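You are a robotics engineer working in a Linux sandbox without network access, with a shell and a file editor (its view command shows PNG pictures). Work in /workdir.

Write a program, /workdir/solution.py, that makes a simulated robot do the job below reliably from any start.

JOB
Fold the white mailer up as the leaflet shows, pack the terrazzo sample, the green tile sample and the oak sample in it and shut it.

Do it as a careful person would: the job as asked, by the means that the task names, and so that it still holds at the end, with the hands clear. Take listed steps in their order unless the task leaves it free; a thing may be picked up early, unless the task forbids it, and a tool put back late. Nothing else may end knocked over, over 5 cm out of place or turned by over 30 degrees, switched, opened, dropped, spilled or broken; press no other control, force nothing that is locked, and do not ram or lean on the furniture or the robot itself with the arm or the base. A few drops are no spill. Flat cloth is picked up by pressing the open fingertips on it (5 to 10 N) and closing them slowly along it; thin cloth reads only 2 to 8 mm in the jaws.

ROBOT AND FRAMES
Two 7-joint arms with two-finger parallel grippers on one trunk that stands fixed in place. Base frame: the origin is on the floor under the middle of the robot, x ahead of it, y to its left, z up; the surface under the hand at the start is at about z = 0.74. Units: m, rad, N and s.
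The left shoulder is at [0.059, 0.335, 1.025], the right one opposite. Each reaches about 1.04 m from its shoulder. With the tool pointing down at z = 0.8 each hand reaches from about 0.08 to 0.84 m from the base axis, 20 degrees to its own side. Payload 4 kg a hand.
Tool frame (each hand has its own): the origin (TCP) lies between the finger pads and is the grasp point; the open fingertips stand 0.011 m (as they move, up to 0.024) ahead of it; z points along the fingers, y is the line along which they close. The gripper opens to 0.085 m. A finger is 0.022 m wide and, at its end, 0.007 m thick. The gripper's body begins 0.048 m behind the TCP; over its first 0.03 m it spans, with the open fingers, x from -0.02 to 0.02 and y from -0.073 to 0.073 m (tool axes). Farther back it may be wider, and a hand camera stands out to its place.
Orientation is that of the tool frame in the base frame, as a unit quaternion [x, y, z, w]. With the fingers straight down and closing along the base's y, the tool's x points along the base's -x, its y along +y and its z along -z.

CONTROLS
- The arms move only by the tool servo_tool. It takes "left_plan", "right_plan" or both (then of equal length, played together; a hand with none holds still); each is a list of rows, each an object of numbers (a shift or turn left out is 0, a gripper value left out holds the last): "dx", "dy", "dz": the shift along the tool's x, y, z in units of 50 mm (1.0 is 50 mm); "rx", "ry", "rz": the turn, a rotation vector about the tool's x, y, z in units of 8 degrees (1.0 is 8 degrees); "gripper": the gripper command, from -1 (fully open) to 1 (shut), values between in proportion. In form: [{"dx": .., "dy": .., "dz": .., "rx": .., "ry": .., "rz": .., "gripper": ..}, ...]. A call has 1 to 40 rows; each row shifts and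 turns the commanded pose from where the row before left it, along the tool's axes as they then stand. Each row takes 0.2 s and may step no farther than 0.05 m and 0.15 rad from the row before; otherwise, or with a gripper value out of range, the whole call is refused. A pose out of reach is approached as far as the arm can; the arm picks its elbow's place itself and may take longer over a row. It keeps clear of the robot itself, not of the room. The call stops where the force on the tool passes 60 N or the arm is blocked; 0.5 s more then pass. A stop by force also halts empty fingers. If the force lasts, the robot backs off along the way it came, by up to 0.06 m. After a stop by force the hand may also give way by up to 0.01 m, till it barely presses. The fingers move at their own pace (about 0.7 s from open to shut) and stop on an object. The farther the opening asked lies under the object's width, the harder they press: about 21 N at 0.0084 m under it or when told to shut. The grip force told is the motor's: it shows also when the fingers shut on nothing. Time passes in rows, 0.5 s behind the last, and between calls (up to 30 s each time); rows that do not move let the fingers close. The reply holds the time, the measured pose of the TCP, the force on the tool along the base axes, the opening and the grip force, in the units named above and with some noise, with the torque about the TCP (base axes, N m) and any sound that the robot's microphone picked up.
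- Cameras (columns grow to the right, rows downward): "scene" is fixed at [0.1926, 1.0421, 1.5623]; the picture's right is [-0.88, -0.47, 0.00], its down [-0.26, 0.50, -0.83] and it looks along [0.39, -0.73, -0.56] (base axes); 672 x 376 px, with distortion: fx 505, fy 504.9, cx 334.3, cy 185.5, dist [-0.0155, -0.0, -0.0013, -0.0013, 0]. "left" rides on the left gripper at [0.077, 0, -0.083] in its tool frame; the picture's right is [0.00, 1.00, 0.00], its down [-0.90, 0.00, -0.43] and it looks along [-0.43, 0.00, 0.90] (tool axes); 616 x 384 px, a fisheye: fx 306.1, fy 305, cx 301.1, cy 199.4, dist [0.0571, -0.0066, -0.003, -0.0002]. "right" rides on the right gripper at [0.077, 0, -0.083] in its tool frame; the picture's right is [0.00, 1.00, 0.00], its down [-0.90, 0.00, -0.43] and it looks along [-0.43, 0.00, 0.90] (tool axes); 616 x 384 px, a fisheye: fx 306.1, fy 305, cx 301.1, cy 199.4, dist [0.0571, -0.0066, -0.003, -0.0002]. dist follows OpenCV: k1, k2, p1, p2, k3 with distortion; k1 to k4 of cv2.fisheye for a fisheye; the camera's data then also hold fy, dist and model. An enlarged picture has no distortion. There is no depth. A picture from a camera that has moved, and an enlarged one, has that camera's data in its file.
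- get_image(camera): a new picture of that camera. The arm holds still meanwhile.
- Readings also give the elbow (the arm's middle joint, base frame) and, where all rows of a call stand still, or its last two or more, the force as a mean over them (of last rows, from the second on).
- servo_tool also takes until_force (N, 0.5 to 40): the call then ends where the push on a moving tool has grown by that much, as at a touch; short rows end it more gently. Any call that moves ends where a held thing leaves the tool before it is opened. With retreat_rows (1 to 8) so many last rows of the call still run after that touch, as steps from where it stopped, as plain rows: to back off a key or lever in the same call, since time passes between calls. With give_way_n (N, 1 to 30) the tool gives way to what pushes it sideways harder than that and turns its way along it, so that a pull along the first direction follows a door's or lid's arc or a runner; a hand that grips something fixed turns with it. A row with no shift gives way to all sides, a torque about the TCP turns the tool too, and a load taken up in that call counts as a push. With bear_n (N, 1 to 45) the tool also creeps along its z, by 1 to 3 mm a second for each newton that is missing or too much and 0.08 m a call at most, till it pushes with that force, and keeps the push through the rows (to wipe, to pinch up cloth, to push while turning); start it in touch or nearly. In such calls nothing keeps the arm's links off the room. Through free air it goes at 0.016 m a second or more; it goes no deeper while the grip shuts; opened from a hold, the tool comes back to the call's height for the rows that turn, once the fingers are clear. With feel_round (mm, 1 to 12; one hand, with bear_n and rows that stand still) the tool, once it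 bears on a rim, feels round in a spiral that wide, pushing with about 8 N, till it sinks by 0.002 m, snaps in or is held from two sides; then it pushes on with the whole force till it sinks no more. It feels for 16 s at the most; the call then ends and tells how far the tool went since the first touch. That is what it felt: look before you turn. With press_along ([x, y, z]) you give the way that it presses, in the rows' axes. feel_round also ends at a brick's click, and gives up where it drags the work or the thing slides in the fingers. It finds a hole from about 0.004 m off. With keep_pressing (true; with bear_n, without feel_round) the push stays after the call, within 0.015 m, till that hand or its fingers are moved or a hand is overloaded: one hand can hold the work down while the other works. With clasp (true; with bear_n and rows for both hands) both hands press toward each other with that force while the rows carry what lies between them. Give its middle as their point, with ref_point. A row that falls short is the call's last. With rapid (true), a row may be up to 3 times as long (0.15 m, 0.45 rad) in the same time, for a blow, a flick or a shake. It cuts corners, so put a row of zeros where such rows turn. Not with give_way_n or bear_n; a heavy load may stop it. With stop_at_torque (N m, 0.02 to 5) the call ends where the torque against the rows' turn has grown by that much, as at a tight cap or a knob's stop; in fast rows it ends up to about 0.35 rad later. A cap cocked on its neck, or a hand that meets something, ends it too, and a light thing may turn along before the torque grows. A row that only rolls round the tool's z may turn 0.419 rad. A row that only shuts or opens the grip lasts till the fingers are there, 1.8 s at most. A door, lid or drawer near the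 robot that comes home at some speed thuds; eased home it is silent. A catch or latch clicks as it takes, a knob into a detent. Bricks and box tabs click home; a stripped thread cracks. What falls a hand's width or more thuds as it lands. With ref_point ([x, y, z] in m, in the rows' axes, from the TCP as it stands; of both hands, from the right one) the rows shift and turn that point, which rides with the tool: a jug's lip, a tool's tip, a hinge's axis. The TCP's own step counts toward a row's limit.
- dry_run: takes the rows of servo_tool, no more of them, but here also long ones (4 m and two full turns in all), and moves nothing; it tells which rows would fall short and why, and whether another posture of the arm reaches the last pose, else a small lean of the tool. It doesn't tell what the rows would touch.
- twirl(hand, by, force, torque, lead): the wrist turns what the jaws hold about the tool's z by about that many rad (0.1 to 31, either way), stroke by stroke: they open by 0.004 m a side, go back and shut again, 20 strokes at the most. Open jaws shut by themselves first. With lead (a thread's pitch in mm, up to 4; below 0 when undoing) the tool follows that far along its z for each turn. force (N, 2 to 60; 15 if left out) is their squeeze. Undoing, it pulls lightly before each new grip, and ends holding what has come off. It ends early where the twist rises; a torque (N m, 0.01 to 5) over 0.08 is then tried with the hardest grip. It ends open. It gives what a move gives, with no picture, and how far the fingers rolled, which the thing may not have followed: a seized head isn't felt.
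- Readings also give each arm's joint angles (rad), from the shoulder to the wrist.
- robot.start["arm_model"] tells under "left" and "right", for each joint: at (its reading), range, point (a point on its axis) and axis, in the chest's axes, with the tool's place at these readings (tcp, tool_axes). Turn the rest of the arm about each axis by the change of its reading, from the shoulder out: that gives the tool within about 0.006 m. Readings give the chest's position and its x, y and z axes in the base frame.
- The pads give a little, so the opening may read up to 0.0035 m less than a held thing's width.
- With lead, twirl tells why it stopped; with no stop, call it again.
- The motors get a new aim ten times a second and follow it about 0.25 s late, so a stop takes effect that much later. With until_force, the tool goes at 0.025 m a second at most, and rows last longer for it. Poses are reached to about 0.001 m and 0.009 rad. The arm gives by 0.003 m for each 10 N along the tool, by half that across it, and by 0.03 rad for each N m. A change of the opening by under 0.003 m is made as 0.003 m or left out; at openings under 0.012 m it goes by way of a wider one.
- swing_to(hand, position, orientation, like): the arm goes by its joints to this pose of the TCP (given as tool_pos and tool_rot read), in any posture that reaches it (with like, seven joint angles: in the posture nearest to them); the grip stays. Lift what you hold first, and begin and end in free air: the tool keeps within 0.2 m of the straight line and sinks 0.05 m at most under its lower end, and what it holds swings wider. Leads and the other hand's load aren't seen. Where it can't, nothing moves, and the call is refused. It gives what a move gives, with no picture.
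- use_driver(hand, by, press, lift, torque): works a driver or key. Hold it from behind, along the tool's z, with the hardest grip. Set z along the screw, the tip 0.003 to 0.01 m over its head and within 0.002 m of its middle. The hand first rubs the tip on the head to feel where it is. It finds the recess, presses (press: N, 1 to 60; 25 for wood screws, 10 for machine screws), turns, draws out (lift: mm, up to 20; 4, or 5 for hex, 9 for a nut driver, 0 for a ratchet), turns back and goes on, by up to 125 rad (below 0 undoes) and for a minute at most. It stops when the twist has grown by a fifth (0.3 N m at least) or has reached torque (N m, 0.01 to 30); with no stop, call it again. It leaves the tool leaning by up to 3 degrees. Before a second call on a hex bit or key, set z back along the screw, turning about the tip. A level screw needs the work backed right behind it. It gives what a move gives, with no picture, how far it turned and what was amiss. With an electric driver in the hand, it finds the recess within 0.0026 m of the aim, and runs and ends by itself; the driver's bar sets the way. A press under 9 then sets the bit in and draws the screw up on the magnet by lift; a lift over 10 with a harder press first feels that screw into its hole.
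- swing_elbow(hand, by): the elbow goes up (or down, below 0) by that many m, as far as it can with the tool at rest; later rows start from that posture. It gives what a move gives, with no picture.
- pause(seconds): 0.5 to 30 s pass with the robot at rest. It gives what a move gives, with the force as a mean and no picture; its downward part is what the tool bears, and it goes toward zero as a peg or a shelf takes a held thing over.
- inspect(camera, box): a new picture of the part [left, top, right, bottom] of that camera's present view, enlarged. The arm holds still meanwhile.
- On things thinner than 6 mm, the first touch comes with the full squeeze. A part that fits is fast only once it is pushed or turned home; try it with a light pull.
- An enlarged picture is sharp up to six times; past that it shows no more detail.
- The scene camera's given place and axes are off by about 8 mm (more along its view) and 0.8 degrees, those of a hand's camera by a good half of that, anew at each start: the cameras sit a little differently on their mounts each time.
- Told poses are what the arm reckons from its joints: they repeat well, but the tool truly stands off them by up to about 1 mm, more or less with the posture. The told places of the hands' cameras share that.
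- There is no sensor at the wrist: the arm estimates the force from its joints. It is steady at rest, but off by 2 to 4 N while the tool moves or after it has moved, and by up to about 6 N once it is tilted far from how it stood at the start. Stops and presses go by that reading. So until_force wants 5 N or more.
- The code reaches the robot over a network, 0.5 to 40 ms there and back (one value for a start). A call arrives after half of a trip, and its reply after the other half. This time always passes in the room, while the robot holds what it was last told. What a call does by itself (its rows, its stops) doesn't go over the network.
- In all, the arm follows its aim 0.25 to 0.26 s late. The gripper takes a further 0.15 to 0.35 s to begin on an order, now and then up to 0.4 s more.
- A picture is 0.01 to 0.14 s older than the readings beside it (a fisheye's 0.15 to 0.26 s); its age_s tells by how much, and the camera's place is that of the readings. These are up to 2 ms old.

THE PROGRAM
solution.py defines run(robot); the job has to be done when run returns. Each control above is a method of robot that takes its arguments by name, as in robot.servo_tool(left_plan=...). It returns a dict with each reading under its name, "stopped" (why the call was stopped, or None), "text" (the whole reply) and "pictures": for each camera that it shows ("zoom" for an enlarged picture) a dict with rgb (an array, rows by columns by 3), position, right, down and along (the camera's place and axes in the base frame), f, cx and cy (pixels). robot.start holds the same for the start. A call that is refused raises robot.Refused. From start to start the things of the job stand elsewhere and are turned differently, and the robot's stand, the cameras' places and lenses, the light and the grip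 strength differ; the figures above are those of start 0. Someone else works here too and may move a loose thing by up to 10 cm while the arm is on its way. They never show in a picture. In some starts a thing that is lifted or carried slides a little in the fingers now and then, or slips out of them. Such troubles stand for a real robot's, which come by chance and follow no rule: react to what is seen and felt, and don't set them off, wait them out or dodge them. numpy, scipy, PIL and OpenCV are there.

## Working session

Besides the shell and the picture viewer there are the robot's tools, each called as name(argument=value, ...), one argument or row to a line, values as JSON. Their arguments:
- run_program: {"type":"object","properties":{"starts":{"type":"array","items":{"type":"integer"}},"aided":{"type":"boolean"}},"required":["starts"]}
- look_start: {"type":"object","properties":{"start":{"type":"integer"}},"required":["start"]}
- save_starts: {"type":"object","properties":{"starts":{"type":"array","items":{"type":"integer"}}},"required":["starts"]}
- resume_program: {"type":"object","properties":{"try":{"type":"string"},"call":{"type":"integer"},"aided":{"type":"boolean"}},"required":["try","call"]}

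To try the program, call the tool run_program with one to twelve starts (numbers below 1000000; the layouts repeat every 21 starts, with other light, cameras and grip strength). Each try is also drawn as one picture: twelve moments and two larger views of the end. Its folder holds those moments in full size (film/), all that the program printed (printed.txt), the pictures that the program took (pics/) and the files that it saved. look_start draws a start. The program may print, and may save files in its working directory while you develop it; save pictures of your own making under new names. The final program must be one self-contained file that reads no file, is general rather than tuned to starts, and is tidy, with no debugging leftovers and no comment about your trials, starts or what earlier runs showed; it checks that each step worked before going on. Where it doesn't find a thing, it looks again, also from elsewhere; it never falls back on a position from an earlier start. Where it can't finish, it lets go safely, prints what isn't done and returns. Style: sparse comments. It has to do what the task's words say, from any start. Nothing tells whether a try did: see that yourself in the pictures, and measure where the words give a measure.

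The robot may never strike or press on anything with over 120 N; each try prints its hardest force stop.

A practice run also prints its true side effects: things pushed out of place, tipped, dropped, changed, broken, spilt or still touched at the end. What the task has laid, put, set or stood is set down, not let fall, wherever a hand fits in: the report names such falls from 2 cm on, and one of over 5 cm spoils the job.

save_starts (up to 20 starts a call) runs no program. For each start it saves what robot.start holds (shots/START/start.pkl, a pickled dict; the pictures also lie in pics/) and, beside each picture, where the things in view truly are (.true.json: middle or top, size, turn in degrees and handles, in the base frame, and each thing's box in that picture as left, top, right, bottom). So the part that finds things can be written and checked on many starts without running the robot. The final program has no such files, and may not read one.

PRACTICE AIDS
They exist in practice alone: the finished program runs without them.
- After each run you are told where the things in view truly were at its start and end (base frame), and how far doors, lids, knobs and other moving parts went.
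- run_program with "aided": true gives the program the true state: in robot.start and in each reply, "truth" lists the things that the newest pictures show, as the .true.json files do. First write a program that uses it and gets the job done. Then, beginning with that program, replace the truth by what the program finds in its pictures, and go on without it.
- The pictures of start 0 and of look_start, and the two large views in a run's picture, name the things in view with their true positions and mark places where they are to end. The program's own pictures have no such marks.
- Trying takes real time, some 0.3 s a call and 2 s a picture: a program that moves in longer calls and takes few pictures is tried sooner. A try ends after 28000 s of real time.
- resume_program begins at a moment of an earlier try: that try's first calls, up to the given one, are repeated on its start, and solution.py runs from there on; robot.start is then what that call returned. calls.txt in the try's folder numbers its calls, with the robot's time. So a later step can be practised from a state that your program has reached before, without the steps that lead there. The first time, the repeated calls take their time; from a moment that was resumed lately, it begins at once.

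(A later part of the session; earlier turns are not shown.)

```bash
cd /workdir; cat src/a_core.py src/b_rig.py src/d_plan.py
```

```text
"""Folds a roll-end mailer, packs three samples in it and shuts it.

Lengths are in mm, angles in degrees. The mailer's frame has its origin on the table under the middle of the
base, X along the base and Y toward the lid. side = +1 is the right hand and the mailer's +X end.
"""
import re
from contextlib import contextmanager, suppress

import cv2
import numpy as np
from scipy import ndimage
from scipy.spatial.transform import Rotation

EX, EY, EZ = np.eye(3)
HAND = {1: 'right', -1: 'left'}


class Trouble(Exception):
    pass


def vec(*v):
    return np.array(v, float)


def unit(v):
    return np.asarray(v, float) / np.linalg.norm(v)


def sin(a):
    return np.sin(np.radians(a))


def cos(a):
    return np.cos(np.radians(a))


def wrap(a, period=360):
    return (a + period / 2) % period - period / 2


def turn(axis, angle):
    return Rotation.from_rotvec(unit(axis) * np.radians(angle)).as_matrix()


def axes(z, x):
    z = unit(z)
    x = unit(np.asarray(x, float) - z * np.dot(x, z))
    return np.column_stack([x, np.cross(z, x), z])


def reach(opening):
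    """How far the fingertips stand ahead of the TCP."""
    return 24 + 57.2 * (np.sqrt(1 - ((opening / 2 - 5.5) / 57.2) ** 2) - 0.9954)


class Pose:
    """A pose of the TCP with the opening of the fingers."""

    def __init__(self, p, R, opening):
        self.p, self.R, self.opening = np.asarray(p, float), R, opening

    def shifted(self, *d):
        return Pose(self.p + vec(*d), self.R, self.opening)

    def backed(self, distance):
        return self.shifted(*(-distance * self.R[:, 2]))

    def opened(self, opening):
        return Pose(self.p, self.R, opening)

    def mirrored(self, side):
        if side > 0:
            return self
        return Pose(self.p * (-1, 1, 1), np.diag([-1, 1, 1]) @ self.R @ np.diag([1, -1, 1]), self.opening)

    def tip(self):
        return self.p + self.R[:, 2] * reach(self.opening)


def tip_at(point, R, opening=0, finger=0):
    """The pose that puts the middle of the fingertips (or the inner edge of finger +-1) at a point."""
    return Pose(np.asarray(point, float) - R @ vec(0, finger * opening / 2, reach(opening)), R, opening)


class Place:
    """A frame that lies on the table."""

    def __init__(self, x, y, yaw, z):
        self.x, self.y, self.yaw, self.z = x, y, wrap(yaw), z
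        self.o, self.R = vec(x, y, z), turn(EZ, yaw)

    def world(self, points):
        return np.asarray(points, float) @ self.R.T + self.o

    def local(self, points):
        return (np.asarray(points, float) - self.o) @ self.R

    def moved(self, x, y):
        return Place(*self.world((x, y, 0))[:2], self.yaw, self.z)

    def toward(self, other, shares):
        change = vec(other.x - self.x, other.y - self.y, wrap(other.yaw - self.yaw))
        return Place(*(vec(self.x, self.y, self.yaw) + shares * change), self.z)

    def distance(self, other):
        return np.linalg.norm(self.o - other.o)

    def near(self, other, distance, angle, period=360):
        return self.distance(other) < distance and abs(wrap(self.yaw - other.yaw, period)) < angle

    def __call__(self, pose):
        return Pose(self.world(pose.p), self.R @ pose.R, pose.opening)


# ---------------------------------------------------------------- the blank

CARD = 3.0
WALL_Y, SIDE_X, WALL_H = 51.6, 93.3, 68.7


def both_sides(half):
    return half + [(-x, y) for x, y in half[::-1]]


def make_panels():
    """name: (parent, a point of the crease, the way from the crease into the panel, outline), all laid flat."""
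    ear = [(90, 53.7), (133.5, 54), (137.5, 58), (137.5, 102), (112, 116.5), (90, 118)]
    wing = [(82, 123), (91, 124), (100, 127), (112, 134), (123, 143), (133, 154), (141.5, 165), (141.5, 192.5),
            (82, 213)]
    tuck = [(77.5, 220.1), (77.5, 260.5), (75.8, 269), (71, 276), (64, 280.8), (55.5, 282.5)]
    panels = {
        'base': (None, None, None, both_sides([(93.3, -51.6), (93.3, 51.6)])),
        'front': ('base', (0, -51.6), (0, -1), both_sides([(90, -120.3), (90, -51.6)])),
        'back': ('base', (0, 51.6), (0, 1), both_sides([(90, 51.6), (90, 120.3)])),
        'lid': ('back', (0, 120.3), (0, 1), both_sides([(82, 120.3), (82, 220.1)])),
        'tuck': ('lid', (0, 220.1), (0, 1), both_sides(tuck)),
    }
    for s in (1, -1):
        for name, parent, x, outline in (
                ('front ear', 'front', 90, [(x, -y) for x, y in ear]),
                ('back ear', 'back', 90, ear),
                ('wing', 'lid', 82, wing),
                ('outer', 'base', 93.3, [(93.3, -52), (162.3, -52), (162.3, 52), (93.3, 52)]),
                ('top', ('outer', s), 162.3, [(162.3, -48.3), (169.1, -48), (169.1, 48), (162.3, 48.3)]),
                ('inner', ('top', s), 169.1, [(169.1, -48), (236.5, -45), (236.5, 45), (169.1, 48)])):
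            panels[name, s] = (parent, (s * x, 0), (s, 0), [(s * u, v) for u, v in outline])
    return panels


PANELS = make_panels()


def lineage(name):
    return [name] + lineage(PANELS[name][0]) if name else []


def fold(angles):
    """The rotation and shift that take each flat panel to its folded place."""
    frames = {'base': (np.eye(3), np.zeros(3))}
    for name, (parent, crease, way, _) in PANELS.items():
        if parent:
            R, t = frames[parent]
            angle = angles.get(name, 0)
            if angle:
                Q, c = turn((way[1], -way[0], 0), angle), vec(*crease, CARD / 2)
                R, t = R @ Q, t + R @ (c - Q @ c)
            frames[name] = R, t
    return frames


def on_panel(name, angles, x, y, z=0.0):
    """Where a point of the flat blank goes; z = 0 is the outer face."""
    R, t = fold(angles)[name]
    return R @ vec(x, y, z) + t


def riding(pose, name, angles):
    """Where a pose that is fixed to a panel of the flat blank goes."""
    R, t = fold(angles)[name]
    return Pose(R @ pose.p + t, R @ pose.R, pose.opening)


def sweep(start, end, step):
    return np.linspace(start, end, max(2, int(np.ceil(abs(end - start) / step)) + 1))

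# ---------------------------------------------------------------- the robot

POSTURE = (-12, 28, -50, 81, 18, 88, 150)


def split(R, side):
    """Lean (a rotation vector) and camera bearing of a tool, the bearing within the wrist's range."""
    axis = np.cross(-EZ, R[:, 2])
    lean = axis * np.arctan2(np.linalg.norm(axis), -R[2, 2]) / max(np.linalg.norm(axis), 1e-9)
    x = Rotation.from_rotvec(-lean).apply(R[:, 0])
    return np.r_[lean, np.radians((np.degrees(np.arctan2(side * x[1], -x[0])) + 50) % 360 - 50)]


def join(parts, side):
    return Rotation.from_rotvec(parts[:3]).as_matrix() @ axes(-EZ, (-np.cos(parts[3]), side * np.sin(parts[3]), 0))


class Rig:
    """Keeps the commanded poses, since the robot's rows are steps from them."""

    def __init__(self, robot):
        self.robot, self.state = robot, robot.start
        self.aim = {side: self.pose(side) for side in HAND}
        self.clicks = 0

    def call(self, name, **arguments):
        reply = getattr(self.robot, name)(**arguments)
        self.clicks += len(re.findall(r'heard:.*click', reply['text']))
        if 'left_tool_pos' in reply:
            self.state = reply
        return reply

    def read(self, side, name):
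        return np.array(self.state[f'{HAND[side]}_{name}'], float)

    def pose(self, side):
        return Pose(1000 * self.read(side, 'tool_pos'), Rotation.from_quat(self.read(side, 'tool_rot')).as_matrix(),
                    1000 * float(self.read(side, 'opening')))

    def force(self, side):
        return self.read(side, 'wrist_force')

    def settle(self, *sides):
        """Takes the measured pose as the commanded one, as the steps drift. Only for hands that touch nothing."""
        for side in sides:
            self.aim[side] = self.pose(side).opened(self.aim[side].opening)

    def steps(self, side, path, pace):
        poses, last = [], self.aim[side]
        for goal in path:
            a, b = split(last.R, side), split(goal.R, side)
            swing = np.degrees(np.linalg.norm(b[:3] - a[:3]))
            size = max(np.linalg.norm(goal.p - last.p) / pace, swing / 7)
            n = max(1, int(np.ceil(max(size, np.degrees(abs(b[3] - a[3])) / 8))))
            while True:
                part = [Pose(last.p + (goal.p - last.p) * t, join(a + (b - a) * t, side), goal.opening)
                        for t in np.arange(1, n + 1) / n]
                turns = [Rotation.from_matrix(u.R.T @ v.R).magnitude() for u, v in zip([last] + part, part)]
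                if max(turns) < 0.147:
                    break
                n += 1
            poses += part
            last = goal
        return poses

    def rows(self, side, poses):
        rows = []
        for goal in poses:
            last, self.aim[side] = self.aim[side], goal
            step = np.r_[last.R.T @ (goal.p - last.p) / 50,
                         Rotation.from_matrix(last.R.T @ goal.R).as_rotvec(degrees=True) / 8,
                         np.clip(1 - goal.opening / 42.5, -1, 1)]
            rows.append(dict(zip(('dx', 'dy', 'dz', 'rx', 'ry', 'rz', 'gripper'), map(float, step))))
        return rows

    def move(self, paths, pace=35, carrying=False, **options):
        """Takes each hand through its poses at pace mm a row."""
        poses = {side: self.steps(side, path, pace) for side, path in paths.items()}
        while any(poses.values()):
            n = max(map(len, poses.values()))
            poses = {side: path + [(path or [self.aim[side]])[-1]] * (n - len(path)) for side, path in poses.items()}
            plans = {HAND[side] + '_plan': self.rows(side, path[:40]) for side, path in poses.items()}
            reply = self.call('servo_tool', **plans, **options)
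            if not reply['stopped'] and 'out of reach' not in reply['text']:
                poses = {side: path[40:] for side, path in poses.items()}
                continue
            wanted = dict(self.aim)
            self.settle(*(HAND if reply['stopped'] else poses))
            # Card that slides off half open fingers also counts as a lost load.
            if carrying or 'left the tool' not in str(reply['stopped']):
                raise Trouble(f"a move was cut short ({reply['stopped'] or 'out of reach'})")
            row = min(int(re.findall(r'row (\d+)', reply['stopped'] + ' row 40')[0]), 40, n)
            poses = {side: self.steps(side, poses[side][row - 1:] if side in poses else [wanted[side]], 45)
                     for side in HAND}

    def go(self, side, *path, **options):
        self.move({side: path}, **options)

    def approach(self, goals, slack=4, **options):
        """Goes gently to the poses. A touch ends the move, and is a trouble if it comes more than slack too soon."""
        self.settle(*goals)
        try:
            self.move({side: [pose] for side, pose in goals.items()}, pace=5, until_force=12, **options)
        except Trouble:
            if any(np.linalg.norm(self.pose(side).p - pose.p) > slack for side, pose in goals.items()):
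                raise

    def holds(self, side, least):
        """Whether something keeps the fingers that much farther apart than they were told to be."""
        return self.pose(side).opening > self.aim[side].opening + least

    def swing(self, side, pose):
        """Goes to a pose in the posture that leaves the wrist its whole range."""
        with suppress(self.robot.Refused):
            self.call('swing_to', hand=HAND[side], position=list(pose.p / 1000), like=list(np.radians(POSTURE)),
                      orientation=list(Rotation.from_matrix(pose.R).as_quat()))
        self.settle(side)

    def wrist_flipped(self, side):
        return self.read(side, 'joint angles')[5] < 0

    def pause(self, seconds):
        self.call('pause', seconds=seconds)

    def picture(self, camera):
        return self.call('get_image', camera=camera)['pictures'][camera]

# ---------------------------------------------------------------- making room

MIDDLE = 40  # the blank turns in the least room about this Y
WORK_ROOM = [oblong(620, 230), oblong(320, 420) + (0, 80, 0)]
UPRIGHT_REACH = 700
HULL = np.array([(x, y, z) for xs, ys, z in (((-11, 11), (-54, -40, 40, 54), 16), ((-20, 20), range(-72, 73, 18), -48),
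                                             (range(-56, 101, 17), (-17, 0, 17), -86), ((40, 60, 80), (-45, 45), -135))
                 for x in xs for y in ys])


def side_of(point):
    return 1 if point[1] < 0 else -1


def from_shoulder(points, side):
    return np.asarray(points)[..., :2] - vec(59, -335 * side)


def rim(name, place):
    corners = place.world(oblong(*SAMPLES[name][:2]))
    return np.concatenate([np.linspace(a, b, 8, endpoint=False) for a, b in zip(corners, np.roll(corners, -1, 0))])


class Room:
    """Tells how far points are from some polygons."""

    def __init__(self, polygons):
        self.field = CELL * ndimage.distance_transform_edt(raster(polygons) == 0)

    def __call__(self, points):
        cells = np.round((points[..., :2] - GRID[0, 0]) / CELL).astype(int)
        return self.field[tuple(np.moveaxis(np.clip(cells, 0, np.array(self.field.shape) - 1), -1, 0))]


def plan_slide(mailer, goal, samples):
    """Strokes that slide the mailer to the goal, the room they take and the samples in their way."""
    here, outline = Room(mailer.polygons()), [mailer.place.local(panel) for panel in mailer.polygons()]
    start, goal = mailer.place.moved(0, MIDDLE), goal.moved(0, MIDDLE)
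    angle = wrap(goal.yaw - start.yaw)
    stops = [start, goal]
    if abs(angle) > 62:
        stops[1:] = [Place(goal.x, goal.y, start.yaw + a, goal.z) for a in sweep(0, angle, 60)]
        if start.distance(goal) < 25:
            del stops[1]
    plans = []
    for lags in ((1, 1, 1), (1, 4, 4), (4, 1, 4), (1, 1, 4), (4, 1, 1)):
        strokes = [[a.toward(b, t ** vec(*lags)).moved(0, -MIDDLE) for t in np.linspace(0, 1, 17)]
                   for a, b in zip(stops, stops[1:])]
        swept = [place.world(panel) for stroke in strokes for place in stroke for panel in outline]
        room = Room(swept)
        plans.append((strokes, swept, [name for name, place in samples.items() for points in [rim(name, place)]
                                       if (room(points) < np.minimum(here(points) - 5, 12)).any()]))
    return min(plans, key=lambda plan: len(plan[2]))


def clearance(pose, mailer):
    """How close an upright hand comes to the mailer on its way down to a pose."""
    hull = pose.p + HULL @ pose.R.T
    gaps = np.linalg.norm(hull[:, None, :2] - mailer.points[:, :2], axis=2)
    return gaps[mailer.points[:, 2] > hull[:, None, 2] - 10].min(initial=60)


def grip_on(name, place, mailer):
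    """The hand's pose on the top of a sample, clear of the mailer and with its camera clear of its forearm."""
    def merit(pose):
        bearing = np.degrees(split(pose.R, side_of(place.o))[3])
        return clearance(pose, mailer) - 1000 * (not -40 < bearing < 300) - 20 * (not 5 < bearing < 290) - bearing / 50

    return max((place(tip_at((0, 0, 6), axes(-EZ, end * EX), SAMPLES[name][1])) for end in (1, -1)), key=merit)


def lies_well(name, samples, mailer):
    """Whether a sample is out of the way of the folding and can be picked up."""
    place = samples[name]
    points = rim(name, place)
    if all(map(mailer.latched, HAND)):
        free = clearance(grip_on(name, place, mailer), mailer) > 12
    else:
        free = Room([mailer.place.world(part) for part in WORK_ROOM])(points).min() > 0
    return (free and all(Room([rim(other, at)])(points).min() > 26 for other, at in samples.items() if other != name)
            and np.linalg.norm(from_shoulder(place.o, side_of(place.o))) < UPRIGHT_REACH)


def drag_options(name, samples, mailer, obstacles, swept, edge):
    """Costs and places of straight drags to where a sample lies well, or at least out of swept."""
    place, side = samples[name], side_of(samples[name].o)
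    points = rim(name, place)
    others = [rim(other, at) for other, at in samples.items() if other != name]
    goals = GRID[::3, ::3].reshape(-1, 2)
    goals = goals[(goals[:, 0] > edge + 75) & (goals[:, 0] < max(edge + 340, place.x))
                  & (side * goals[:, 1] < 0) & (abs(goals[:, 1]) < max(440, abs(place.y)))]
    shifts = lifted(goals - place.o[:2])
    there = points + shifts[:, None]

    def lack(polygons, margin):
        return np.maximum(margin - Room(polygons)(there).min(1), 0)

    unfit = (lack([mailer.world(part) for part in WORK_ROOM], 18) + lack(others, 45)
             + np.maximum(np.linalg.norm(from_shoulder(goals, side), axis=1) - UPRIGHT_REACH + 20, 0))
    if swept:
        unfit = lack(swept, 28) + lack(others, 20) + 3 * (unfit > 0)
    room = Room(obstacles + others)
    way = points + shifts[:, None, None] * np.linspace(0, 1, 16)[:, None, None]
    rub = np.maximum(np.minimum(room(points), 10) - room(way), 0).mean(2).sum(1)
    costs = 100 + np.linalg.norm(shifts, axis=1) + 60 * (rub + unfit)
    options = []
    for _ in range(8):
        best = costs.argmin()
        options.append((costs[best], Place(*goals[best], place.yaw, place.z)))
        costs[np.linalg.norm(goals - goals[best], axis=1) < 60] = np.inf
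    return options


def plan_drag(names, samples, *surroundings):
    """The next drag toward getting the named samples placed; it may move another one out of their way."""
    plans = []
    for name in samples:
        for cost, goal in drag_options(name, samples, *surroundings):
            rest = [drag_options(other, {**samples, name: goal}, *surroundings)[0][0] for other in names if other != name]
            plans.append((1.05 * cost + sum(rest), name, goal))
    return min(plans, key=lambda plan: plan[0])[1:]
```

```bash
cd /workdir; cat src/e_moves.py src/f_steps.py
```

```text
# ---------------------------------------------------------------- hands and eyes on the mailer

GIVE, SPLAY = 0.58, 0.14  # mm per N of push: the arm gives along it, and would slide away from its shoulder


def lowest(pose):
    return min((pose.p + pose.R @ vec(x, y, reach(pose.opening)))[2]
               for x in (-11, 11) for y in (-pose.opening / 2 - 5, pose.opening / 2 + 5))


def resting(x, y, R, opening, height=CARD):
    """The pose in which the fingertips just touch a level face."""
    pose = tip_at((x, y, height), R, opening)
    return pose.shifted(0, 0, height - lowest(pose))


def pressing(pose, side, force):
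    """The aim (base frame) that makes a resting hand push straight down."""
    return pose.shifted(*(-force * (GIVE * EZ + SPLAY * lifted(unit(from_shoulder(pose.p, side))))))


def hooked(edge, outward, R, opening, finger, depth):
    """The pose in which a finger's inner face lies behind a panel's edge and overlaps it by depth."""
    steep = finger * R[:, 1] @ outward > 0
    return tip_at(edge + depth * (R[:, 2] if steep else -outward), R, opening, finger)


AHEAD = Place(0, 0, -90, TABLE_Z)
LOOKING_BACK = tip_at((200, 600, 320), axes(-EZ, EY), 85)
OVERVIEWS = [tip_at((210, 490, 440), axes((0, .14, -1), -EY), 85),
             tip_at((340, 560, 380), axes((.1, .35, -1), -EY), 85),
             tip_at((150, 450, 380), axes((-.1, -.1, -1), -EY), 85)]
HOME = tip_at((200, -40, 210), axes(-EZ, -EY), 85)
LOOKS = [tip_at((230, 10, 240), axes((-sin(40), 0, -cos(40)), -EY), 85),
         tip_at((130, -30, 235), axes((-.25, .14, -1), -EY), 85)]
ON_FLAP = resting(200, 0, axes((-.2, 0, -1), -EY), 0)
ON_BASE = resting(20, 2, axes((-.05, .27, -1), -EY), 0)
ON_WALL = resting(87.5, -15, axes((-.3, 0, -1), -EY), 0, 72.3)
BACKSTOP = tip_at((25, 64, 35), axes((-.72, -.33, -.6), EY))


class Bench:
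    """M is the mailer's place and angles are those of its creases, as last seen.

    changed holds the least, the likely and the greatest angle of each crease that was worked since then.
    Poses on the mailer are given for the right hand, in the mailer's frame.
    """

    def __init__(self, robot):
        self.rig = Rig(robot)
        self.eyes = Eyes(self.rig)
        self.M, self.angles, self.changed = None, dict.fromkeys(list(PANELS)[1:], 0), {}

    def shape(self):
        return Shape(self.M, self.angles)

    def placed(self, side, pose):
        return self.M(pose.mirrored(side))

    def go(self, side, *poses, **options):
        self.rig.go(side, *[self.placed(side, pose) for pose in poses], **options)

    def hover(self, side, *poses, **options):
        """Goes through free air to where a fine move begins."""
        self.go(side, *poses, **options)
        self.rig.settle(side)

    def both(self, *poses, **options):
        self.rig.move({side: [self.placed(side, pose) for pose in poses] for side in HAND}, **options)

    def views_from(self, place, *poses, sides=HAND):
        views = []
        for pose in poses:
            with suppress(Trouble):
                self.rig.move({side: [place(pose.mirrored(side))] for side in sides})
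            views += self.eyes.views(sides)
        return views

    def look(self, sides=HAND):
        """Finds the mailer's place and angles anew, and brings the hands home."""
        self.withdraw(list(filter(self.rig.wrist_flipped, sides)))
        ranges = {name: (angle - 12, angle + 12) for name in ('front', 'back') for angle in [self.angles[name]]
                  if angle > 30 and not self.shape().latched(1)}
        if self.angles['back'] > 30:
            ranges['lid'] = self.angles['lid'] - 15, self.angles['lid'] + 15
        ranges.update({name: (low, high) for name, (low, _, high) in self.changed.items()})
        guess = self.shape().bent({name: likely for name, (_, likely, _) in self.changed.items()})
        views = []
        for shift in (0, 0, 0), (50, -20, 100):
            views += self.views_from(self.M, *[pose.shifted(*shift) for pose in LOOKS], sides=sides)
            shape, match = find(views, guess, ranges)
            if match > .2:
                self.M, self.angles, self.changed = shape.place, shape.angles, {}
                self.record('look %.2f' % match, views, guess=guess, ranges=ranges)  #dev
                with suppress(Trouble):
                    self.rig.move({side: [self.placed(side, HOME)] for side in sides})
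                return
        self.record('lost %.2f' % match, views, guess=guess, ranges=ranges)  #dev
        raise Trouble('the mailer was not found')

    def confirm(self, views):
        """Checks that the mailer is still where it was seen."""
        seen, match = find(views, self.shape(), {})
        self.record('confirm %.2f %.0f %.1f' % (match, seen.support(views), seen.place.distance(self.M)), views)  #dev
        if match > .3 and not seen.place.near(self.M, 12, 6):
            raise Trouble('the mailer has moved')

    def withdraw(self, sides=HAND):
        """Lets go of whatever the hands hold or touch, and lifts them clear."""
        ways = {}
        for side in sides:
            self.rig.settle(side)
            free = self.rig.pose(side)
            free = free.opened(min(free.opening + 25, 85))
            back = free.backed(70)
            out = from_shoulder(back.p, side)
            inward = -unit(out) * max(np.linalg.norm(out) - 600, 0)
            ways[side] = [free] * 5, [back], [back.shifted(*inward, max(TABLE_Z + 340 - back.tip()[2], 0))]
        for leg in range(3):
            for side in sides:
                with suppress(Trouble):
                    self.rig.go(side, *ways[side][leg], pace=15)
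        for side in sides:
            self.rig.swing(side, AHEAD(OVERVIEWS[0].mirrored(side)))

    def press(self, side, pose, force, above=130):
        self.go(side, pose.backed(above) if above > 5 else pose.shifted(0, 0, above))
        self.rig.approach({side: self.placed(side, pose.shifted(0, 0, min(above, 5)))})
        self.rig.settle(side)
        self.rig.go(side, pressing(self.placed(side, pose), side, force), pace=5)

    def release(self, side, pose):
        self.go(side, pose.shifted(0, 0, 4), pace=6)
        self.go(side, pose.backed(130), HOME)

    @contextmanager
    def holding(self, side, pose, force):
        self.press(side, pose, force)
        self.confirm(self.eyes.views([-side]))
        yield
        self.release(side, pose)

    @contextmanager
    def backing(self):
        """The left hand stands behind the box."""
        way = [HOME, BACKSTOP.shifted(170, 30, 110), BACKSTOP.shifted(90, 30, 20), BACKSTOP.shifted(0, 12, 0)]
        self.hover(-1, *way)
        self.go(-1, BACKSTOP, pace=4)
        yield
        self.go(-1, *way[::-1])

    def pinch(self, *sides):
        self.rig.move({side: [self.rig.aim[side].opened(0)] * 6 for side in sides})
        if not all(self.rig.holds(side, CARD / 2) for side in sides):
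            raise Trouble('the fingers missed the card')


# ---------------------------------------------------------------- folding

EARS = {-1: 'front ear', 1: 'back ear'}
LATCHED = {'outer': 90, 'top': 92, 'inner': 88, 'front ear': 90, 'back ear': 90}
ASTRIDE = axes((0, sin(24), -cos(24)), -EY)


class Folder(Bench):
    """The folds. Card springs back, so each is taken well past its angle and held there for a while."""

    def raise_front(self, failures):
        R, start = axes((-.3, sin(25), -cos(25)), -EX), max(self.angles['front'] - 5, 0)

        def at(a, out=0):
            outward = vec(0, -cos(a), sin(a))
            return hooked(on_panel('front', {'front': a}, 55, -120.3) + out * outward, outward, R, 40, -1, 12)

        with self.holding(-1, resting(20, 30, axes((-.2, 0, -1), EY), 0), 30):
            self.go(1, at(start, 8).shifted(0, 0, 100))
            self.rig.approach({1: self.M(at(start, 8))})
            self.changed = {'front': (0, 85, 110), **{('front ear', side): (-40, -15, 20) for side in HAND}}
            self.go(1, *[at(a, -4) for a in sweep(start, max(start, 30), 10)], pace=5)
            self.go(1, *[at(a) for a in sweep(max(start, 40), 152, 7)], pace=8)
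            self.note('front')  #dev
            self.rig.pause(8 + 6 * failures)
            self.go(1, *[at(a) for a in sweep(145, 75, 10)], at(72).shifted(0, 0, 70), HOME, pace=20)

    def lift_back(self, preload):
        """Starts the back wall's fold by friction on the slanted edge of a wing."""
        n, start = unit((20.5, 59.5, 0)), max(self.angles['back'] - 3, 0)
        R = axes(-EZ * cos(6) - n * sin(6), np.cross(n, EZ))

        def at(a, out):
            edge = on_panel('back', {'back': a}, *(vec(105, 205.1, 0) + out * n)[:2])
            return tip_at(edge + min(out, 0) * .22 * EZ, R, 85, np.sign(R[:, 1] @ n))

        self.hover(1, at(start, 7).shifted(-60, -60, 70), at(start, 7).shifted(0, 0, 25), at(start, 7).shifted(0, 0, 6))
        self.changed = {'back': (0, 45, 75)}
        self.go(1, at(start, 7), at(start, -preload), pace=3)
        self.go(1, *[at(a, np.interp(a, [36, 65], [-preload, -2])) for a in sweep(start + 3, 108, 3)], pace=10)
        self.note('108')  #dev
        self.rig.pause(3)
        self.go(1, *[at(a, -2) for a in sweep(100, 40, 10)], at(36, 25), at(36, 25).shifted(30, 0, 80))

    @staticmethod
    def behind_wing(a, out=0):
        R, outward = axes((-.25, -.15, -1), EX), vec(0, cos(a), sin(a))
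        edge = on_panel('back', {'back': a}, np.interp(a, [105, 135], [103, 94]), 210) + out * outward
        return hooked(edge, outward, R, 85, np.sign(R[1, 1]), np.interp(a, [40, 105, 145], [25, 16, 56]))

    def raise_back(self, failures):
        on_base, at = resting(20, -23, axes((0, .2, -1), -EY), 0), self.behind_wing
        self.press(-1, on_base, 35)
        self.confirm(self.eyes.views([1]))
        for preload in 7, 9, 11:
            if self.angles['back'] < 22:
                self.lift_back(preload)
                self.look([1])
        if self.angles['back'] < 22:
            raise Trouble('the back wall did not lift')
        # The holding hand stays just over the card, or the lid's weight would tip the blank over.
        self.go(-1, on_base.shifted(0, 0, 3), pace=5)
        self.press(-1, ON_FLAP, 40, 3)
        start = self.angles['back'] - 10
        self.hover(1, at(start, 20).shifted(20, -60, 110), at(start, 20).shifted(0, 0, 50), at(start, 14))
        self.changed = {'back': (0, 80, 110)}
        self.go(1, *[at(a) for a in sweep(start, 150, 5)], pace=15)
        self.note('back')  #dev
        self.rig.pause(8 + 6 * failures)
        self.go(1, *[at(a) for a in sweep(145, 65, 8)], at(62).shifted(100, 0, 0), HOME, pace=25)
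        self.release(-1, ON_FLAP)

    def open_ears(self, side):
        return [end for end, ear in EARS.items() if self.angles[ear, side] < 72]

    def fold_ears(self, side, failures):
        """The push is low, or it would tip the wall inward and jam the ear on the base."""
        R = axes((-sin(52), 0, -cos(52)), -EY)
        with self.holding(-side, ON_FLAP, 40):
            for end in self.open_ears(side):
                start, *way = (tip_at((x, end * y, 11.5), R) for x, y in (
                    (128, 90), (128, 66), (124, 48), (112, 33), (97, 24), (80, 21), (66, 22.5)))
                self.hover(side, start.shifted(55, 0, 45), start.shifted(10, 0, 8))
                self.changed[EARS[end], side] = -30, 87, 120
                self.go(side, start, *way, pace=6)
                self.note('ear')  #dev
                self.rig.pause(8 + 6 * failures)
                self.go(side, way[-2], way[-3].shifted(10, 0, 0), way[-3].shifted(70, 0, 45), pace=12)
            self.go(side, HOME)

    def curl_side(self, side, preload):
        """Bends the inner wall up by friction on its edge, so that a finger fits under it."""
        def at(a, out):
            lean = np.interp(a, [15, 60], [4, 25])
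            R = axes((-sin(lean), 0, -cos(lean)), -EY)
            return tip_at((169.1 + (67.4 + out) * cos(a), -25, (67.4 + out) * sin(a) - .7), R, 60, np.sign(R[0, 1]))

        start = max(self.angles['inner', side] - 6, 0)
        self.hover(side, at(start, 9).shifted(0, 0, 60), at(start, 9).shifted(0, 0, 6))
        self.changed = {('inner', side): (0, 30, 70)}
        self.go(side, at(start, 9), at(start, -preload), pace=3)
        self.note('preload')  #dev
        self.go(side, *[at(a, np.interp(a, [20, 50], [-preload, -4])) for a in [2, 4, 7, *sweep(11, 68, 4)] if a > start],
                pace=10)
        self.note('curled')  #dev
        self.rig.pause(2)
        self.go(side, *[at(a, -3) for a in sweep(62, 34, 7)], at(30, 25), at(30, 25).shifted(0, 0, 80))

    def curled(self, side):
        return on_panel(('inner', side), self.angles, side * 236.5, 0)[2] > 22

    def hook_side(self, side):
        R = axes((-sin(42), 0, -cos(42)), -EY)
        outer, top, inner = (self.angles[part, side] for part in ('outer', 'top', 'inner'))

        def at(a, out=0):
            angles = {('outer', 1): a, ('top', 1): top, ('inner', 1): inner}
            outward = vec(cos(a + top + inner), 0, sin(a + top + inner))
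            edge = on_panel(('inner', 1), angles, 236.5 + out, -20)
            return hooked(edge, outward, R, 48, np.sign(R[0, 1]), np.interp(a - outer, [0, 20], [16, 24]))

        self.hover(side, at(outer, 25).shifted(0, 0, 50), at(outer, 25).shifted(0, 0, -9))
        self.go(side, at(outer, 3))
        self.changed = {('outer', side): (0, 40, 80), ('inner', side): (0, 30, 70)}
        self.note('hook')  #dev
        self.go(side, *[at(a, -2 * (a < 32)) for a in sweep(outer, 96, 4)], pace=10)
        self.note('side')  #dev
        self.rig.pause(3)
        self.go(side, *[at(a) for a in sweep(90, 35, 10)], at(28, 45), at(28, 45).shifted(20, 0, 60), HOME)

    def raise_side(self, side, failures):
        with self.holding(-side, ON_BASE, 25):
            for preload in 5, 6, 7:
                if not self.curled(side):
                    self.curl_side(side, preload)
                    self.look([side])
            if self.curled(side):
                self.hook_side(side)

    def straighten_walls(self, more):
        before, at = tip_at((30, -90, 50), axes((0, .3, -1), -EY)), self.behind_wing
        self.hover(1, before.shifted(0, 0, 60), before)
        self.go(1, before.shifted(0, 28 + more, 0), pace=5)
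        self.go(1, before, before.shifted(0, 0, 100))
        self.hover(1, at(60, 30).shifted(0, -100, 80), at(60, 30).shifted(0, 0, 50), at(60, 30))
        self.go(1, *[at(a) for a in sweep(60, 98 + more, 5)], pace=15)
        self.go(1, *[at(a) for a in sweep(95, 75, 5)], at(72, 40), HOME, pace=20)

    def roll_side(self, side):
        """Rolls the inner wall over the ears, and ends with the fingers astride both walls."""
        def at(x, z, opening=60):
            return tip_at((x, 18, z), ASTRIDE, opening, -np.sign(ASTRIDE[0, 1]))

        def leaning(a):
            Q, crease, pose = turn(EY, 90 - a), vec(SIDE_X, 0, CARD / 2), at(44, 62, 56)
            return Pose(crease + Q @ (pose.p - crease), Q @ pose.R, pose.opening)

        outer, top, inner = (self.angles[part, side] for part in ('outer', 'top', 'inner'))
        self.changed = {('outer', side): (20, 70, 95), ('top', side): (0, 40, 70), ('inner', side): (0, 70, 120)}
        if top + inner < 80:
            self.hover(side, at(235, 190), at(235, 64))
            self.go(side, at(200, 59), at(160, 82), at(125, 102), at(100, 112), at(75, 112), at(55, 99), at(46, 82),
                    at(44, 66, 55), pace=10)
        else:
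            self.hover(side, leaning(outer - 5).backed(70))
            self.go(side, *[leaning(a) for a in sweep(outer - 5, 90, 5)], pace=8)
        self.go(side, at(47, 52, 52), at(52, 40, 46), pace=6)
        self.go(side, *[tip_at((96 - w / 2, 18, np.interp(w, [12, 43], [26, 39])), ASTRIDE, w)
                        for w in sweep(43, 13.5, 3.2)], pace=3)
        self.changed.update({('top', side): (35, 50, 70), ('inner', side): (60, 80, 120)})

    def seat_tab(self, side):
        """The palm pushes the tab into its slot, and a click tells. A hard pinch would brake it."""
        def at(z, opening, x=90.0):
            return tip_at((x, 18, z), ASTRIDE, opening)

        clicks = self.rig.clicks
        for opening in 8.5, 7, 9.2, 5:
            self.go(side, at(17, self.rig.aim[side].opening), *[at(17, 13.5)] * 4, pace=4)
            self.go(side, *[at(17, opening)] * 7)
            x = side * self.M.local(self.rig.pose(side).tip())[0]
            with suppress(Trouble):
                for force in 32, 40, 47:
                    if self.rig.clicks == clicks:
                        self.rig.go(side, pressing(self.placed(side, at(12, opening, x)), side, force), pace=3)
                        self.note('o%.1f F%d g%.0f' % (opening, force, self.rig.read(side, 'grip_force')))  #dev
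            if self.rig.clicks > clicks:
                break
        self.rig.go(side, *[self.rig.aim[side].opened(13.5)] * 12)
        self.note('loose')  #dev
        self.go(side, at(14, 13.5, x), *[at(14, 40, x)] * 4, pace=5)
        self.go(side, at(150, 40, x).shifted(0, -30, 0), HOME)
        return self.rig.clicks > clicks

    def latch_side(self, side, failures):
        first = not self.shape().latched(-side)
        with self.holding(-side, *((ON_FLAP, 40) if first else (ON_WALL, 15))):
            if first:
                self.straighten_walls(3 * failures)
                self.note('straight')  #dev
            self.roll_side(side)
            if self.seat_tab(side):
                self.angles.update({(part, side): angle for part, angle in LATCHED.items()}, front=89, back=89)
                self.changed = {}

    def bend_by_tuck(self, point, R, gape, lid, tuck, dwell):
        """Takes the tuck flap from its side, turns it and the lid to these angles and lets them spring back."""
        def at(angles, opening):
            angles = {**self.angles, 'lid': angles[0], 'tuck': angles[1]}
            return riding(tip_at((*point, CARD / 2), R, opening), 'tuck', angles)

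        start, end = vec(self.angles['lid'], self.angles['tuck']), vec(lid, tuck)
        rest = start + .62 * (end - start - np.clip(end - start, -12, 12))
        self.hover(1, at(start, gape).backed(70))
        self.go(1, at(start, gape), pace=15)
        self.pinch(1)
        self.go(1, *[at(angles, 0) for angles in np.linspace(start, end, 20)], pace=10)
        self.note('bent')  #dev
        self.rig.pause(dwell)
        self.go(1, *[at(angles, 0) for angles in np.linspace(end, rest, 10)], pace=10)
        self.go(1, *[at(rest, 30)] * 4, at(rest, 30).backed(70), HOME)

    def lay_lid_back(self, failures):
        with self.holding(-1, ON_WALL, 15):
            self.changed = {'lid': (-45, -20, 15)}
            self.bend_by_tuck((52, 250), axes((-cos(20), -sin(20), 0), EY), 60, -45 - 5 * failures, 0, 4)

    def wings_in(self):
        return self.angles['lid'] > 15 and all(self.angles['wing', side] > 77 for side in HAND)

    def fold_wings(self, failures):
        """Folds both wings in and carries the lid forward by them, till the side walls hold them."""
        def at(lid, wing, opening=0, out=0):
            pose = tip_at((117 + out, 183 + out / 5, CARD / 2), axes((-sin(8), -cos(8), 0), -EX), opening)
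            return riding(pose, ('wing', 1), {'back': self.angles['back'], 'lid': lid, ('wing', 1): wing})

        def each(path, **options):
            self.rig.move({side: [self.placed(side, pose) for pose in path(self.angles['wing', side])]
                           for side in HAND}, **options)

        lid, low = self.angles['lid'], 50 + failures
        each(lambda wing: [at(lid, wing, 40, 75 * cos(wing)).backed(70 * sin(wing))], pace=20)
        self.rig.settle(*HAND)
        each(lambda wing: [at(lid, wing, 40)], pace=20)
        self.changed = {'lid': (-30, 25, 70), ('wing', 1): (0, 84, 110), ('wing', -1): (0, 84, 110)}
        self.pinch(*HAND)
        each(lambda wing: [at(lid * (1 - t), wing + (94 - wing) * t) for t in np.linspace(0, 1, 17)], pace=10)
        self.note('wings')  #dev
        self.both(*[at(a, np.interp(a, [20, 40], [94, 91])) for a in sweep(0, low, 3)], pace=10)
        self.note('lowered')  #dev
        self.rig.pause(8 + 6 * failures)
        self.both(*[at(a, 91) for a in sweep(low, 38, 3)], *[at(38, 90, 16)] * 4)
        self.both(at(38, 90, 16).backed(40), pace=10)
        self.both(at(38, 90, 16).backed(40).shifted(60, 0, 50))
        self.withdraw()

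    @staticmethod
    def on_corner(lid, tuck, clear=0):
        """One finger lies on the tuck flap, the other is clear of the lid by that many degrees."""
        angles = {'back': 90, 'lid': lid, 'tuck': tuck}
        p = on_panel('tuck', angles, 15, 260)
        q = min((on_panel('lid', angles, 15, y) for y in range(130, 220)), key=lambda q: abs(np.linalg.norm(q - p) - 46))
        R = turn(EX, clear) @ axes(np.cross(q - p, EX), -EX)
        return tip_at(p, R, 46, -np.sign(R[1, 1]))

    @staticmethod
    def on_lid(a, lean=0, opening=70):
        R = axes((0, sin(lean), -cos(lean)), -EX)
        return tip_at(on_panel('lid', {'back': 90, 'lid': a}, 15, 171), R, opening, np.sign(R[1, 1]))

    def feed_tuck(self, bend):
        """Squeezes the tuck flap toward the lid and lowers both till it is behind the front wall."""
        at, lid, tuck = self.on_corner, self.angles['back'] + self.angles['lid'] - 90, self.angles['tuck']
        self.hover(1, at(lid, tuck, 12).backed(70), at(lid, tuck, 12).backed(15))
        self.go(1, *[at(lid + (46 - lid) * t, tuck + (bend - tuck) * t, 12 - 12 * t ** 3) for t in np.linspace(0, 1, 16)],
                pace=4)
        self.note('squeezed')  #dev
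        self.go(1, *[at(a, np.interp(a, [54, 65], [bend, 122])) for a in sweep(46, 65, 2)], pace=4)
        self.note('entered')  #dev
        lean = np.degrees(np.arcsin(at(65, 122).R[1, 2]))
        self.go(1, *[self.on_lid(65 + 10 * t, lean * (1 - t), 46 + 24 * t) for t in np.linspace(0, 1, 8)], pace=4)
        self.note('opened')  #dev

    def shut_lid(self, failures):
        if self.angles['lid'] < 45 and not self.wings_in():
            self.fold_wings(failures)
            self.look()
        tucked = self.angles['lid'] > 56 and self.angles['tuck'] > 80
        with self.backing():
            if not tucked and (self.angles['tuck'] < 38 or self.angles['lid'] > 48):
                self.changed = {'lid': (-20, 30, 70), 'tuck': (0, 49, 90)}
                self.bend_by_tuck((58, 265), axes(-EX, -EY), 26 if self.angles['lid'] > 48 else 60,
                                  min(self.angles['lid'], 28), 92, 8)
                self.look([1])
            if not tucked and (self.angles['tuck'] < 30 or self.angles['lid'] > 53):
                raise Trouble('the tuck flap is not ready to go in')
            self.changed = {'lid': (0, 91, 100), 'tuck': (30, 89, 110)}
            if tucked:
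                self.hover(1, self.on_lid(60).shifted(0, 0, 60))
            else:
                self.feed_tuck(126 + 3 * failures)
            self.go(1, *[self.on_lid(a) for a in sweep(75, 97 + failures, 3)], pace=4)
            self.note('pressed')  #dev
            self.rig.pause(10)
            self.go(1, self.on_lid(90).shifted(0, 0, 30), pace=5)
            self.go(1, HOME)
```

```bash
cd /workdir; cat dev/dev.py dev/common.py dev/drop.py dev/x2.py dev/x0.py dev/rec.py dev/t1.py dev/s dev/p; ls runs | tail -20
```

```text
# ================= dev harness
import builtins, pickle, traceback
_log=open('log.txt','w')
def print(*a):
    _log.write(' '.join(map(str,a))+'\n'); _log.flush()
np.set_printoptions(precision=1,suppress=True,linewidth=200)
TRUTH={}; NCALL=[0]; LOOKLOG=[]
_call=Rig.call
def call(self,name,**a):
    r=_call(self,name,**a); NCALL[0]+=1
    if name=='get_image':
        for k in (r.get('truth') or []): TRUTH[k['name'].replace('white mailer ','')]=k
    elif name=='servo_tool': TRUTH['stale']=1
    bad=[l for l in r['text'].split('\n') if 'out of reach' in l or 'sound' in l or 'hear' in l or 'click' in l]
    if r['stopped'] or bad: print('   !! call',NCALL[0]+CALL0,name,r['stopped'],bad)
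    return r
Rig.call=call
_vinit=View.__init__
def vinit(self,picture,side,mount):
    _vinit(self,picture,side,mount); self.call=NCALL[0]+CALL0
    self.meta={k:v for k,v in picture.items() if k!='rgb'}; self.png=cv2.imencode('.png',picture['rgb'])[1]
View.__init__=vinit
_vs=Eyes.views; LASTV=[0]
def vs(self,*a,**k):
    if LASTV[0]<0 or NCALL[0]-LASTV[0]>2: TRUTH.clear()
    r=_vs(self,*a,**k); LASTV[0]=NCALL[0]; return r
Eyes.views=vs
TN={'front wall':'front','back wall':'back','lid':'lid','tuck flap':'tuck'}
for s,h in HAND.items():
    for a,b in (('front ear','front ear'),('back ear','back ear'),('lid wing','wing'),('outer wall','outer'),('wall top','top'),('inner wall','inner')): TN[h+' '+a]=(b,s)
PIV={'back wall':(0,51.6),'front wall':(0,-51.6),'left outer wall':(-93.3,0),'right outer wall':(93.3,0)}
def nm(n): return n if isinstance(n,str) else {'front ear':'fe','back ear':'be'}.get(n[0],n[0][0])+'RL'[n[1]<0]
KNOWN={}
def true_state():
    T=TRUTH; P=[]; Q=[]; m=T.get('white mailer')
    if m: P.append((0,0)); Q.append(m['centre'][:2])
    for k,v in PIV.items():
        if k in T: P.append(v); Q.append(T[k]['pivot'][:2])
    KNOWN.update({TN[k]:v['now'] for k,v in T.items() if k in TN})
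    if len(P)<2-bool(m): return None,dict(KNOWN)
    P=np.array(P,float); Q=np.array(Q)*1000; p=P-P.mean(0); q=Q-Q.mean(0)
    a=np.degrees(np.arctan2((p[:,0]*q[:,1]-p[:,1]*q[:,0]).sum(),(p*q).sum()))
    if m: a=m['yaw']+(np.clip(wrap(a-m['yaw']),-.45,.45) if len(P)>2 else 0)
    t=Q.mean(0)-turn(EZ,a)[:2,:2]@P.mean(0)
    return Place(t[0],t[1],a,740),dict(KNOWN)
def angs(A):
    o=[]
    for k in ('front','back','lid','tuck'):
        if abs(A.get(k,0))>=1: o.append('%s=%.0f'%(k[0] if k in('front','back') else k,A[k]))
    for k,t in (('front ear','fe'),('back ear','be'),('outer','o'),('top','t'),('inner','i'),('wing','w')):
        if max(abs(A.get((k,s),0)) for s in HAND)>=1: o.append('%s=%.0f/%.0f'%(t,A.get((k,1),0),A.get((k,-1),0)))
    return ' '.join(o)
def pl(M): return M and '(%.1f %.1f %.1f)'%(M.x,M.y,M.yaw)
def feel(self,tag):
    rig=self.rig; M=self.M
    print('#%d %.0fs'%(NCALL[0]+CALL0,rig.state['time_s']),tag,*['| %s %s o%.0f F%s j%s'%(HAND[s][0],M.local(rig.pose(s).tip()),rig.pose(s).opening,(M.R.T@rig.force(s)).round().astype(int),np.degrees(rig.read(s,'joint angles')[4:]).round().astype(int)) for s in HAND])
def note(self,tag):
    feel(self,tag)
    if NOTECAMS and self.rig.robot.start.get('truth') is not None:
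        TRUTH.clear()
        for c in NOTECAMS: self.rig.picture(c)
        M,A=true_state(); print('      T',pl(M),' '.join('%s=%.0f'%(nm(TN[k]),v['now']) for k,v in TRUTH.items() if k in TN and abs(v['now']-self.angles[TN[k]])>3),'tilt',TRUTH.get('white mailer',{}).get('tilt'))
def record(self,tag,views,guess=None,ranges=None):
    M,A=true_state(); S={k:(v['centre'],v['yaw'],v['tilt']) for k,v in TRUTH.items() if 'sample' in k}
    F={TN[k]:v['now'] for k,v in TRUTH.items() if k in TN}; E=self.M
    err=M and E and np.array([E.x-M.x,E.y-M.y,wrap(E.yaw-M.yaw)])
    print('#%d %.0fs'%(NCALL[0]+CALL0,self.rig.state['time_s']),tag.upper(),pl(E),'err',err,angs(self.angles),'| true:',' '.join('%s=%.0f'%(nm(k),v) for k,v in F.items() if abs(v-self.angles[k])>4),*(['%s%s'%(k[0],np.r_[np.array(v[0])*1000,v[1:]].round().astype(int)) for k,v in S.items()] if tag in('survey','hover','held') or self.angles['lid']<-5 else []))
    if tag in('calibrated',): print('   mounts',self.eyes.mounts,'edge',self.edge)
    LASTV[0]=-1
    with open('looks.pkl','ab') as f:
        pickle.dump(dict(tag=tag,call=NCALL[0]+CALL0,views=[(v.side,v.meta,v.png) for v in views],est=self.M and (self.M.x,self.M.y,self.M.yaw),angles=dict(self.angles),
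            true=M and (M.x,M.y,M.yaw),true_angles=A,seen=list(TRUTH),samples=S,mounts={s:m.copy() for s,m in self.eyes.mounts.items()},white=dict(self.eyes.white),edge=self.edge,
            places={k:p and (p.x,p.y,p.yaw) for k,p in self.samples.items()},guess=guess and ((guess.place.x,guess.place.y,guess.place.yaw),guess.angles),ranges=ranges),f)
def restore(robot):
    J=Job(robot); S=STATE; J.M=Place(*S['est'],740); J.angles.update(S['angles']); J.edge=S['edge']
    J.eyes.mounts={s:np.array(v) for s,v in S['mounts'].items()}; J.eyes.white={s:np.float32(v) for s,v in S['white'].items()}
    J.samples={k:v and Place(*v,740) for k,v in S['places'].items()}
    J.goal=Place(np.clip(480,J.edge+62,J.edge+85),0,-90,740)
    return J
def carry_on(robot,first):
    J=restore(robot); J.look(); S=list(J.steps()); Job.steps=lambda s:S[[n for n,_ in S].index(first):]
    globals()['Job']=lambda r:J; _run(robot)
NOTECAMS=('scene',)
Job.note=note; Job.feel=feel; Job.record=record
_run=run
def run(robot):
    try: main(robot)
    except Exception: print(traceback.format_exc())
def main(robot): _run(robot)

DROPS=[]
_mv=Rig.move
def mv(self,paths,pace=35,carrying=False,**o):
    J=JOB[0]
    if carrying and DROPS and J and len(paths)==1:
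        (side,path),=paths.items()
        if len(path)==2 and abs(J.M.local(path[-1].p)[0])<5 and abs(J.M.local(path[0].p)[0])>200:
            X=DROPS.pop(0)
            if X is not None:
                last=path[-1].shifted(*(side*X*J.M.R@EX))
                _mv(self,{side:[path[0],last]+[last.opened(last.opening+14)]*3+[last.opened(last.opening+14).shifted(*(-side*min(X,28)*J.M.R@EX))]},pace)
                self.aim[side]=self.aim[side].opened(path[0].opening); _mv(self,{side:[self.aim[side]]*4})
                print('DROPPED at',X); raise Trouble('dropped')
    return _mv(self,paths,pace,carrying,**o)
Rig.move=mv; JOB=[None]
def where(J):
    TRUTH.clear()
    for c in ('scene','left','right'): J.rig.picture(c)
    M,_=true_state(); M=M or J.M
    print('  WHERE',pl(M),*['%s %s yaw %.0f tilt %.0f;'%(k[0],M.local(np.array(v['centre'])*1000),wrap(v['yaw']-M.yaw),v['tilt']) for k,v in TRUTH.items() if 'sample' in k])
DROPS=[]
_mv=Rig.move
def mv(self,paths,pace=35,carrying=False,**o):
    J=JOB[0]
    if carrying and DROPS and J and len(paths)==1:
        (side,path),=paths.items()
        if len(path)==2 and abs(J.M.local(path[-1].p)[0])<5 and abs(J.M.local(path[0].p)[0])>200:
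            X=DROPS.pop(0)
            if X is not None:
                last=path[-1].shifted(*(side*X*J.M.R@EX))
                _mv(self,{side:[path[0],last]+[last.opened(last.opening+14)]*3+[last.opened(last.opening+14).shifted(*(-side*min(X,28)*J.M.R@EX))]},pace)
                self.aim[side]=self.aim[side].opened(path[0].opening); _mv(self,{side:[self.aim[side]]*4})
                print('DROPPED at',X); raise Trouble('dropped')
    return _mv(self,paths,pace,carrying,**o)
Rig.move=mv; JOB=[None]
def where(J):
    TRUTH.clear()
    for c in ('scene','left','right'): J.rig.picture(c)
    M,_=true_state(); M=M or J.M
    print('  WHERE',pl(M),*['%s %s yaw %.0f tilt %.0f;'%(k[0],M.local(np.array(v['centre'])*1000),wrap(v['yaw']-M.yaw),v['tilt']) for k,v in TRUTH.items() if 'sample' in k])
_ret=Job.lay_flat
def ret(self,*a):
    where(self); _ret(self,*a); where(self)
Job.lay_flat=ret
def main(robot):
    J=restore(robot); JOB[0]=J
    DROPS.extend([125,62,102,75,112,45])
    for name in SAMPLES: J.pack(name); where(J)

from chk import *
import json,time
def recs(run):
    f=open(glob.glob('/workdir/runs/%s*/looks.pkl'%run)[0],'rb'); o=[]
    while True:
        try: o.append(pickle.load(f))
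        except EOFError: return o
def views(r):
    V=[]
    for side,meta,png in r['views']:
        v=View(dict(meta,rgb=cv2.imdecode(png,1)),side,r['mounts'][side].copy()); v.balance(r['white'][side]); V.append(v)
    return V
TN={'front wall':'front','back wall':'back','lid':'lid','tuck flap':'tuck'}
for s,h in HAND.items():
    for a,b in (('front ear','front ear'),('back ear','back ear'),('lid wing','wing'),('outer wall','outer'),('wall top','top'),('inner wall','inner')): TN[h+' '+a]=(b,s)
def fresh(r): return {TN[k]:r['true_angles'][TN[k]] for k in r['seen'] if k in TN}
def nm(n): return n if isinstance(n,str) else {'front ear':'fe','back ear':'be'}.get(n[0],n[0][:1])+'RL'[n[1]<0]
def tile(ims,cols,path='/workdir/tmp/a.png'):
    while len(ims)%cols: ims.append(ims[0]*0)
    cv2.imwrite(path,np.vstack([np.hstack(ims[i:i+cols]) for i in range(0,len(ims),cols)])[...,::-1])
def overlay(v,sh,zoom=2):
    im=cv2.resize(np.uint8(v.rgb),None,fx=zoom,fy=zoom,interpolation=cv2.INTER_CUBIC); w,px,st=sh.edges(v)
    if len(w):
        d=steps_across(v,px,st,1.5)[1].max(1)
        for p,k in zip(px,d): cv2.circle(im,tuple(np.round((p+.5)*zoom-.5).astype(int)),1,(0,255,0) if k>.15 else (255,0,0),-1)
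    return im
def angs(A): return ' '.join('%s=%.0f'%(nm(k),v) for k,v in A.items() if abs(v)>=2.5)
from rec import *
import os
ims=[]
G=np.stack(np.meshgrid(np.arange(-84,85,1.5),np.arange(48,-49,-1.5)),-1)
for d in sorted(glob.glob('/workdir/runs/05[345]_*')):
    R=recs(os.path.basename(d))
    r=[r for r in R if r['tag'].startswith('look') and len(r['places'])==2][0] if 0 else [r for r in R if r['tag'].startswith('look') and len(r['places'])==3][-1]
    V=views(r); M=Place(*r['est'],740); v=V[2]
    rgb=v.read(v.rgb,v.project(M.world(lifted(G,19)))); col=np.log((rgb+1)/v.white)
    ch=col-col.mean(-1,keepdims=True)
    tex=cv2.blur(np.abs(ch-cv2.blur(ch,(9,9))).sum(-1).astype(np.float32),(7,7))
    ims+= [np.uint8(rgb), np.uint8(np.dstack([127+127*likeness('terrazzo',col)]*3)), np.uint8(np.dstack([np.clip(tex*4000,0,255)]*3))]
tile(ims,9)
#!/bin/bash
# s RUN : short summary of the logs of a run number
for d in /workdir/runs/$1*; do echo "### $d"; grep -E '^(==|Backing|Stopped|NOT DONE|Traceback|The mailer|drag|#[0-9]+ [0-9]+s (LOST|o[0-9]|stack|108|curled))|!!' $d/log.txt | grep -v 'left the tool\|changed by as much as was asked; the commanded pose now lies on the row.s line, as far along as the tool got \[\]' | sed -E 's/\| r \[.*//; s/^#[0-9]+ [0-9]+s //; s/the force on the tool changed.*/touch)/; s/\[ */[/g' | cut -c1-130 | awk '{printf "%s; ", $0} END {print ""}' | sed 's/== //g; s/servo_tool None//g; s/  */ /g; s/ ;/;/g; s/ the / /g'; grep LOOK $d/log.txt | tail -1 | cut -c1-200; done
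#!/bin/bash
/workdir/dev/l | grep -v -E 'sample |SURVEY|HOVER|CONFIRM|LOOK|      T|^grip 5[0-3]' | sed -E 's/servo_tool stopped in//; s/the force on the tool changed.*/touch/; s/ j\[[^]]*\]//g; s/; the commanded pose is now the measured one//; s/\[ +/[/g; s/ +/ /g' | cut -c1-190
052_start4
053_start5
053_start6
053_start7
054_start21
054_start22
054_start23
054_start24
054_start25
055_start29
055_start30
055_start31
055_start32
055_start33
055_start34
055_start35
056_start29
057_start29
058_start29
059_start29
```

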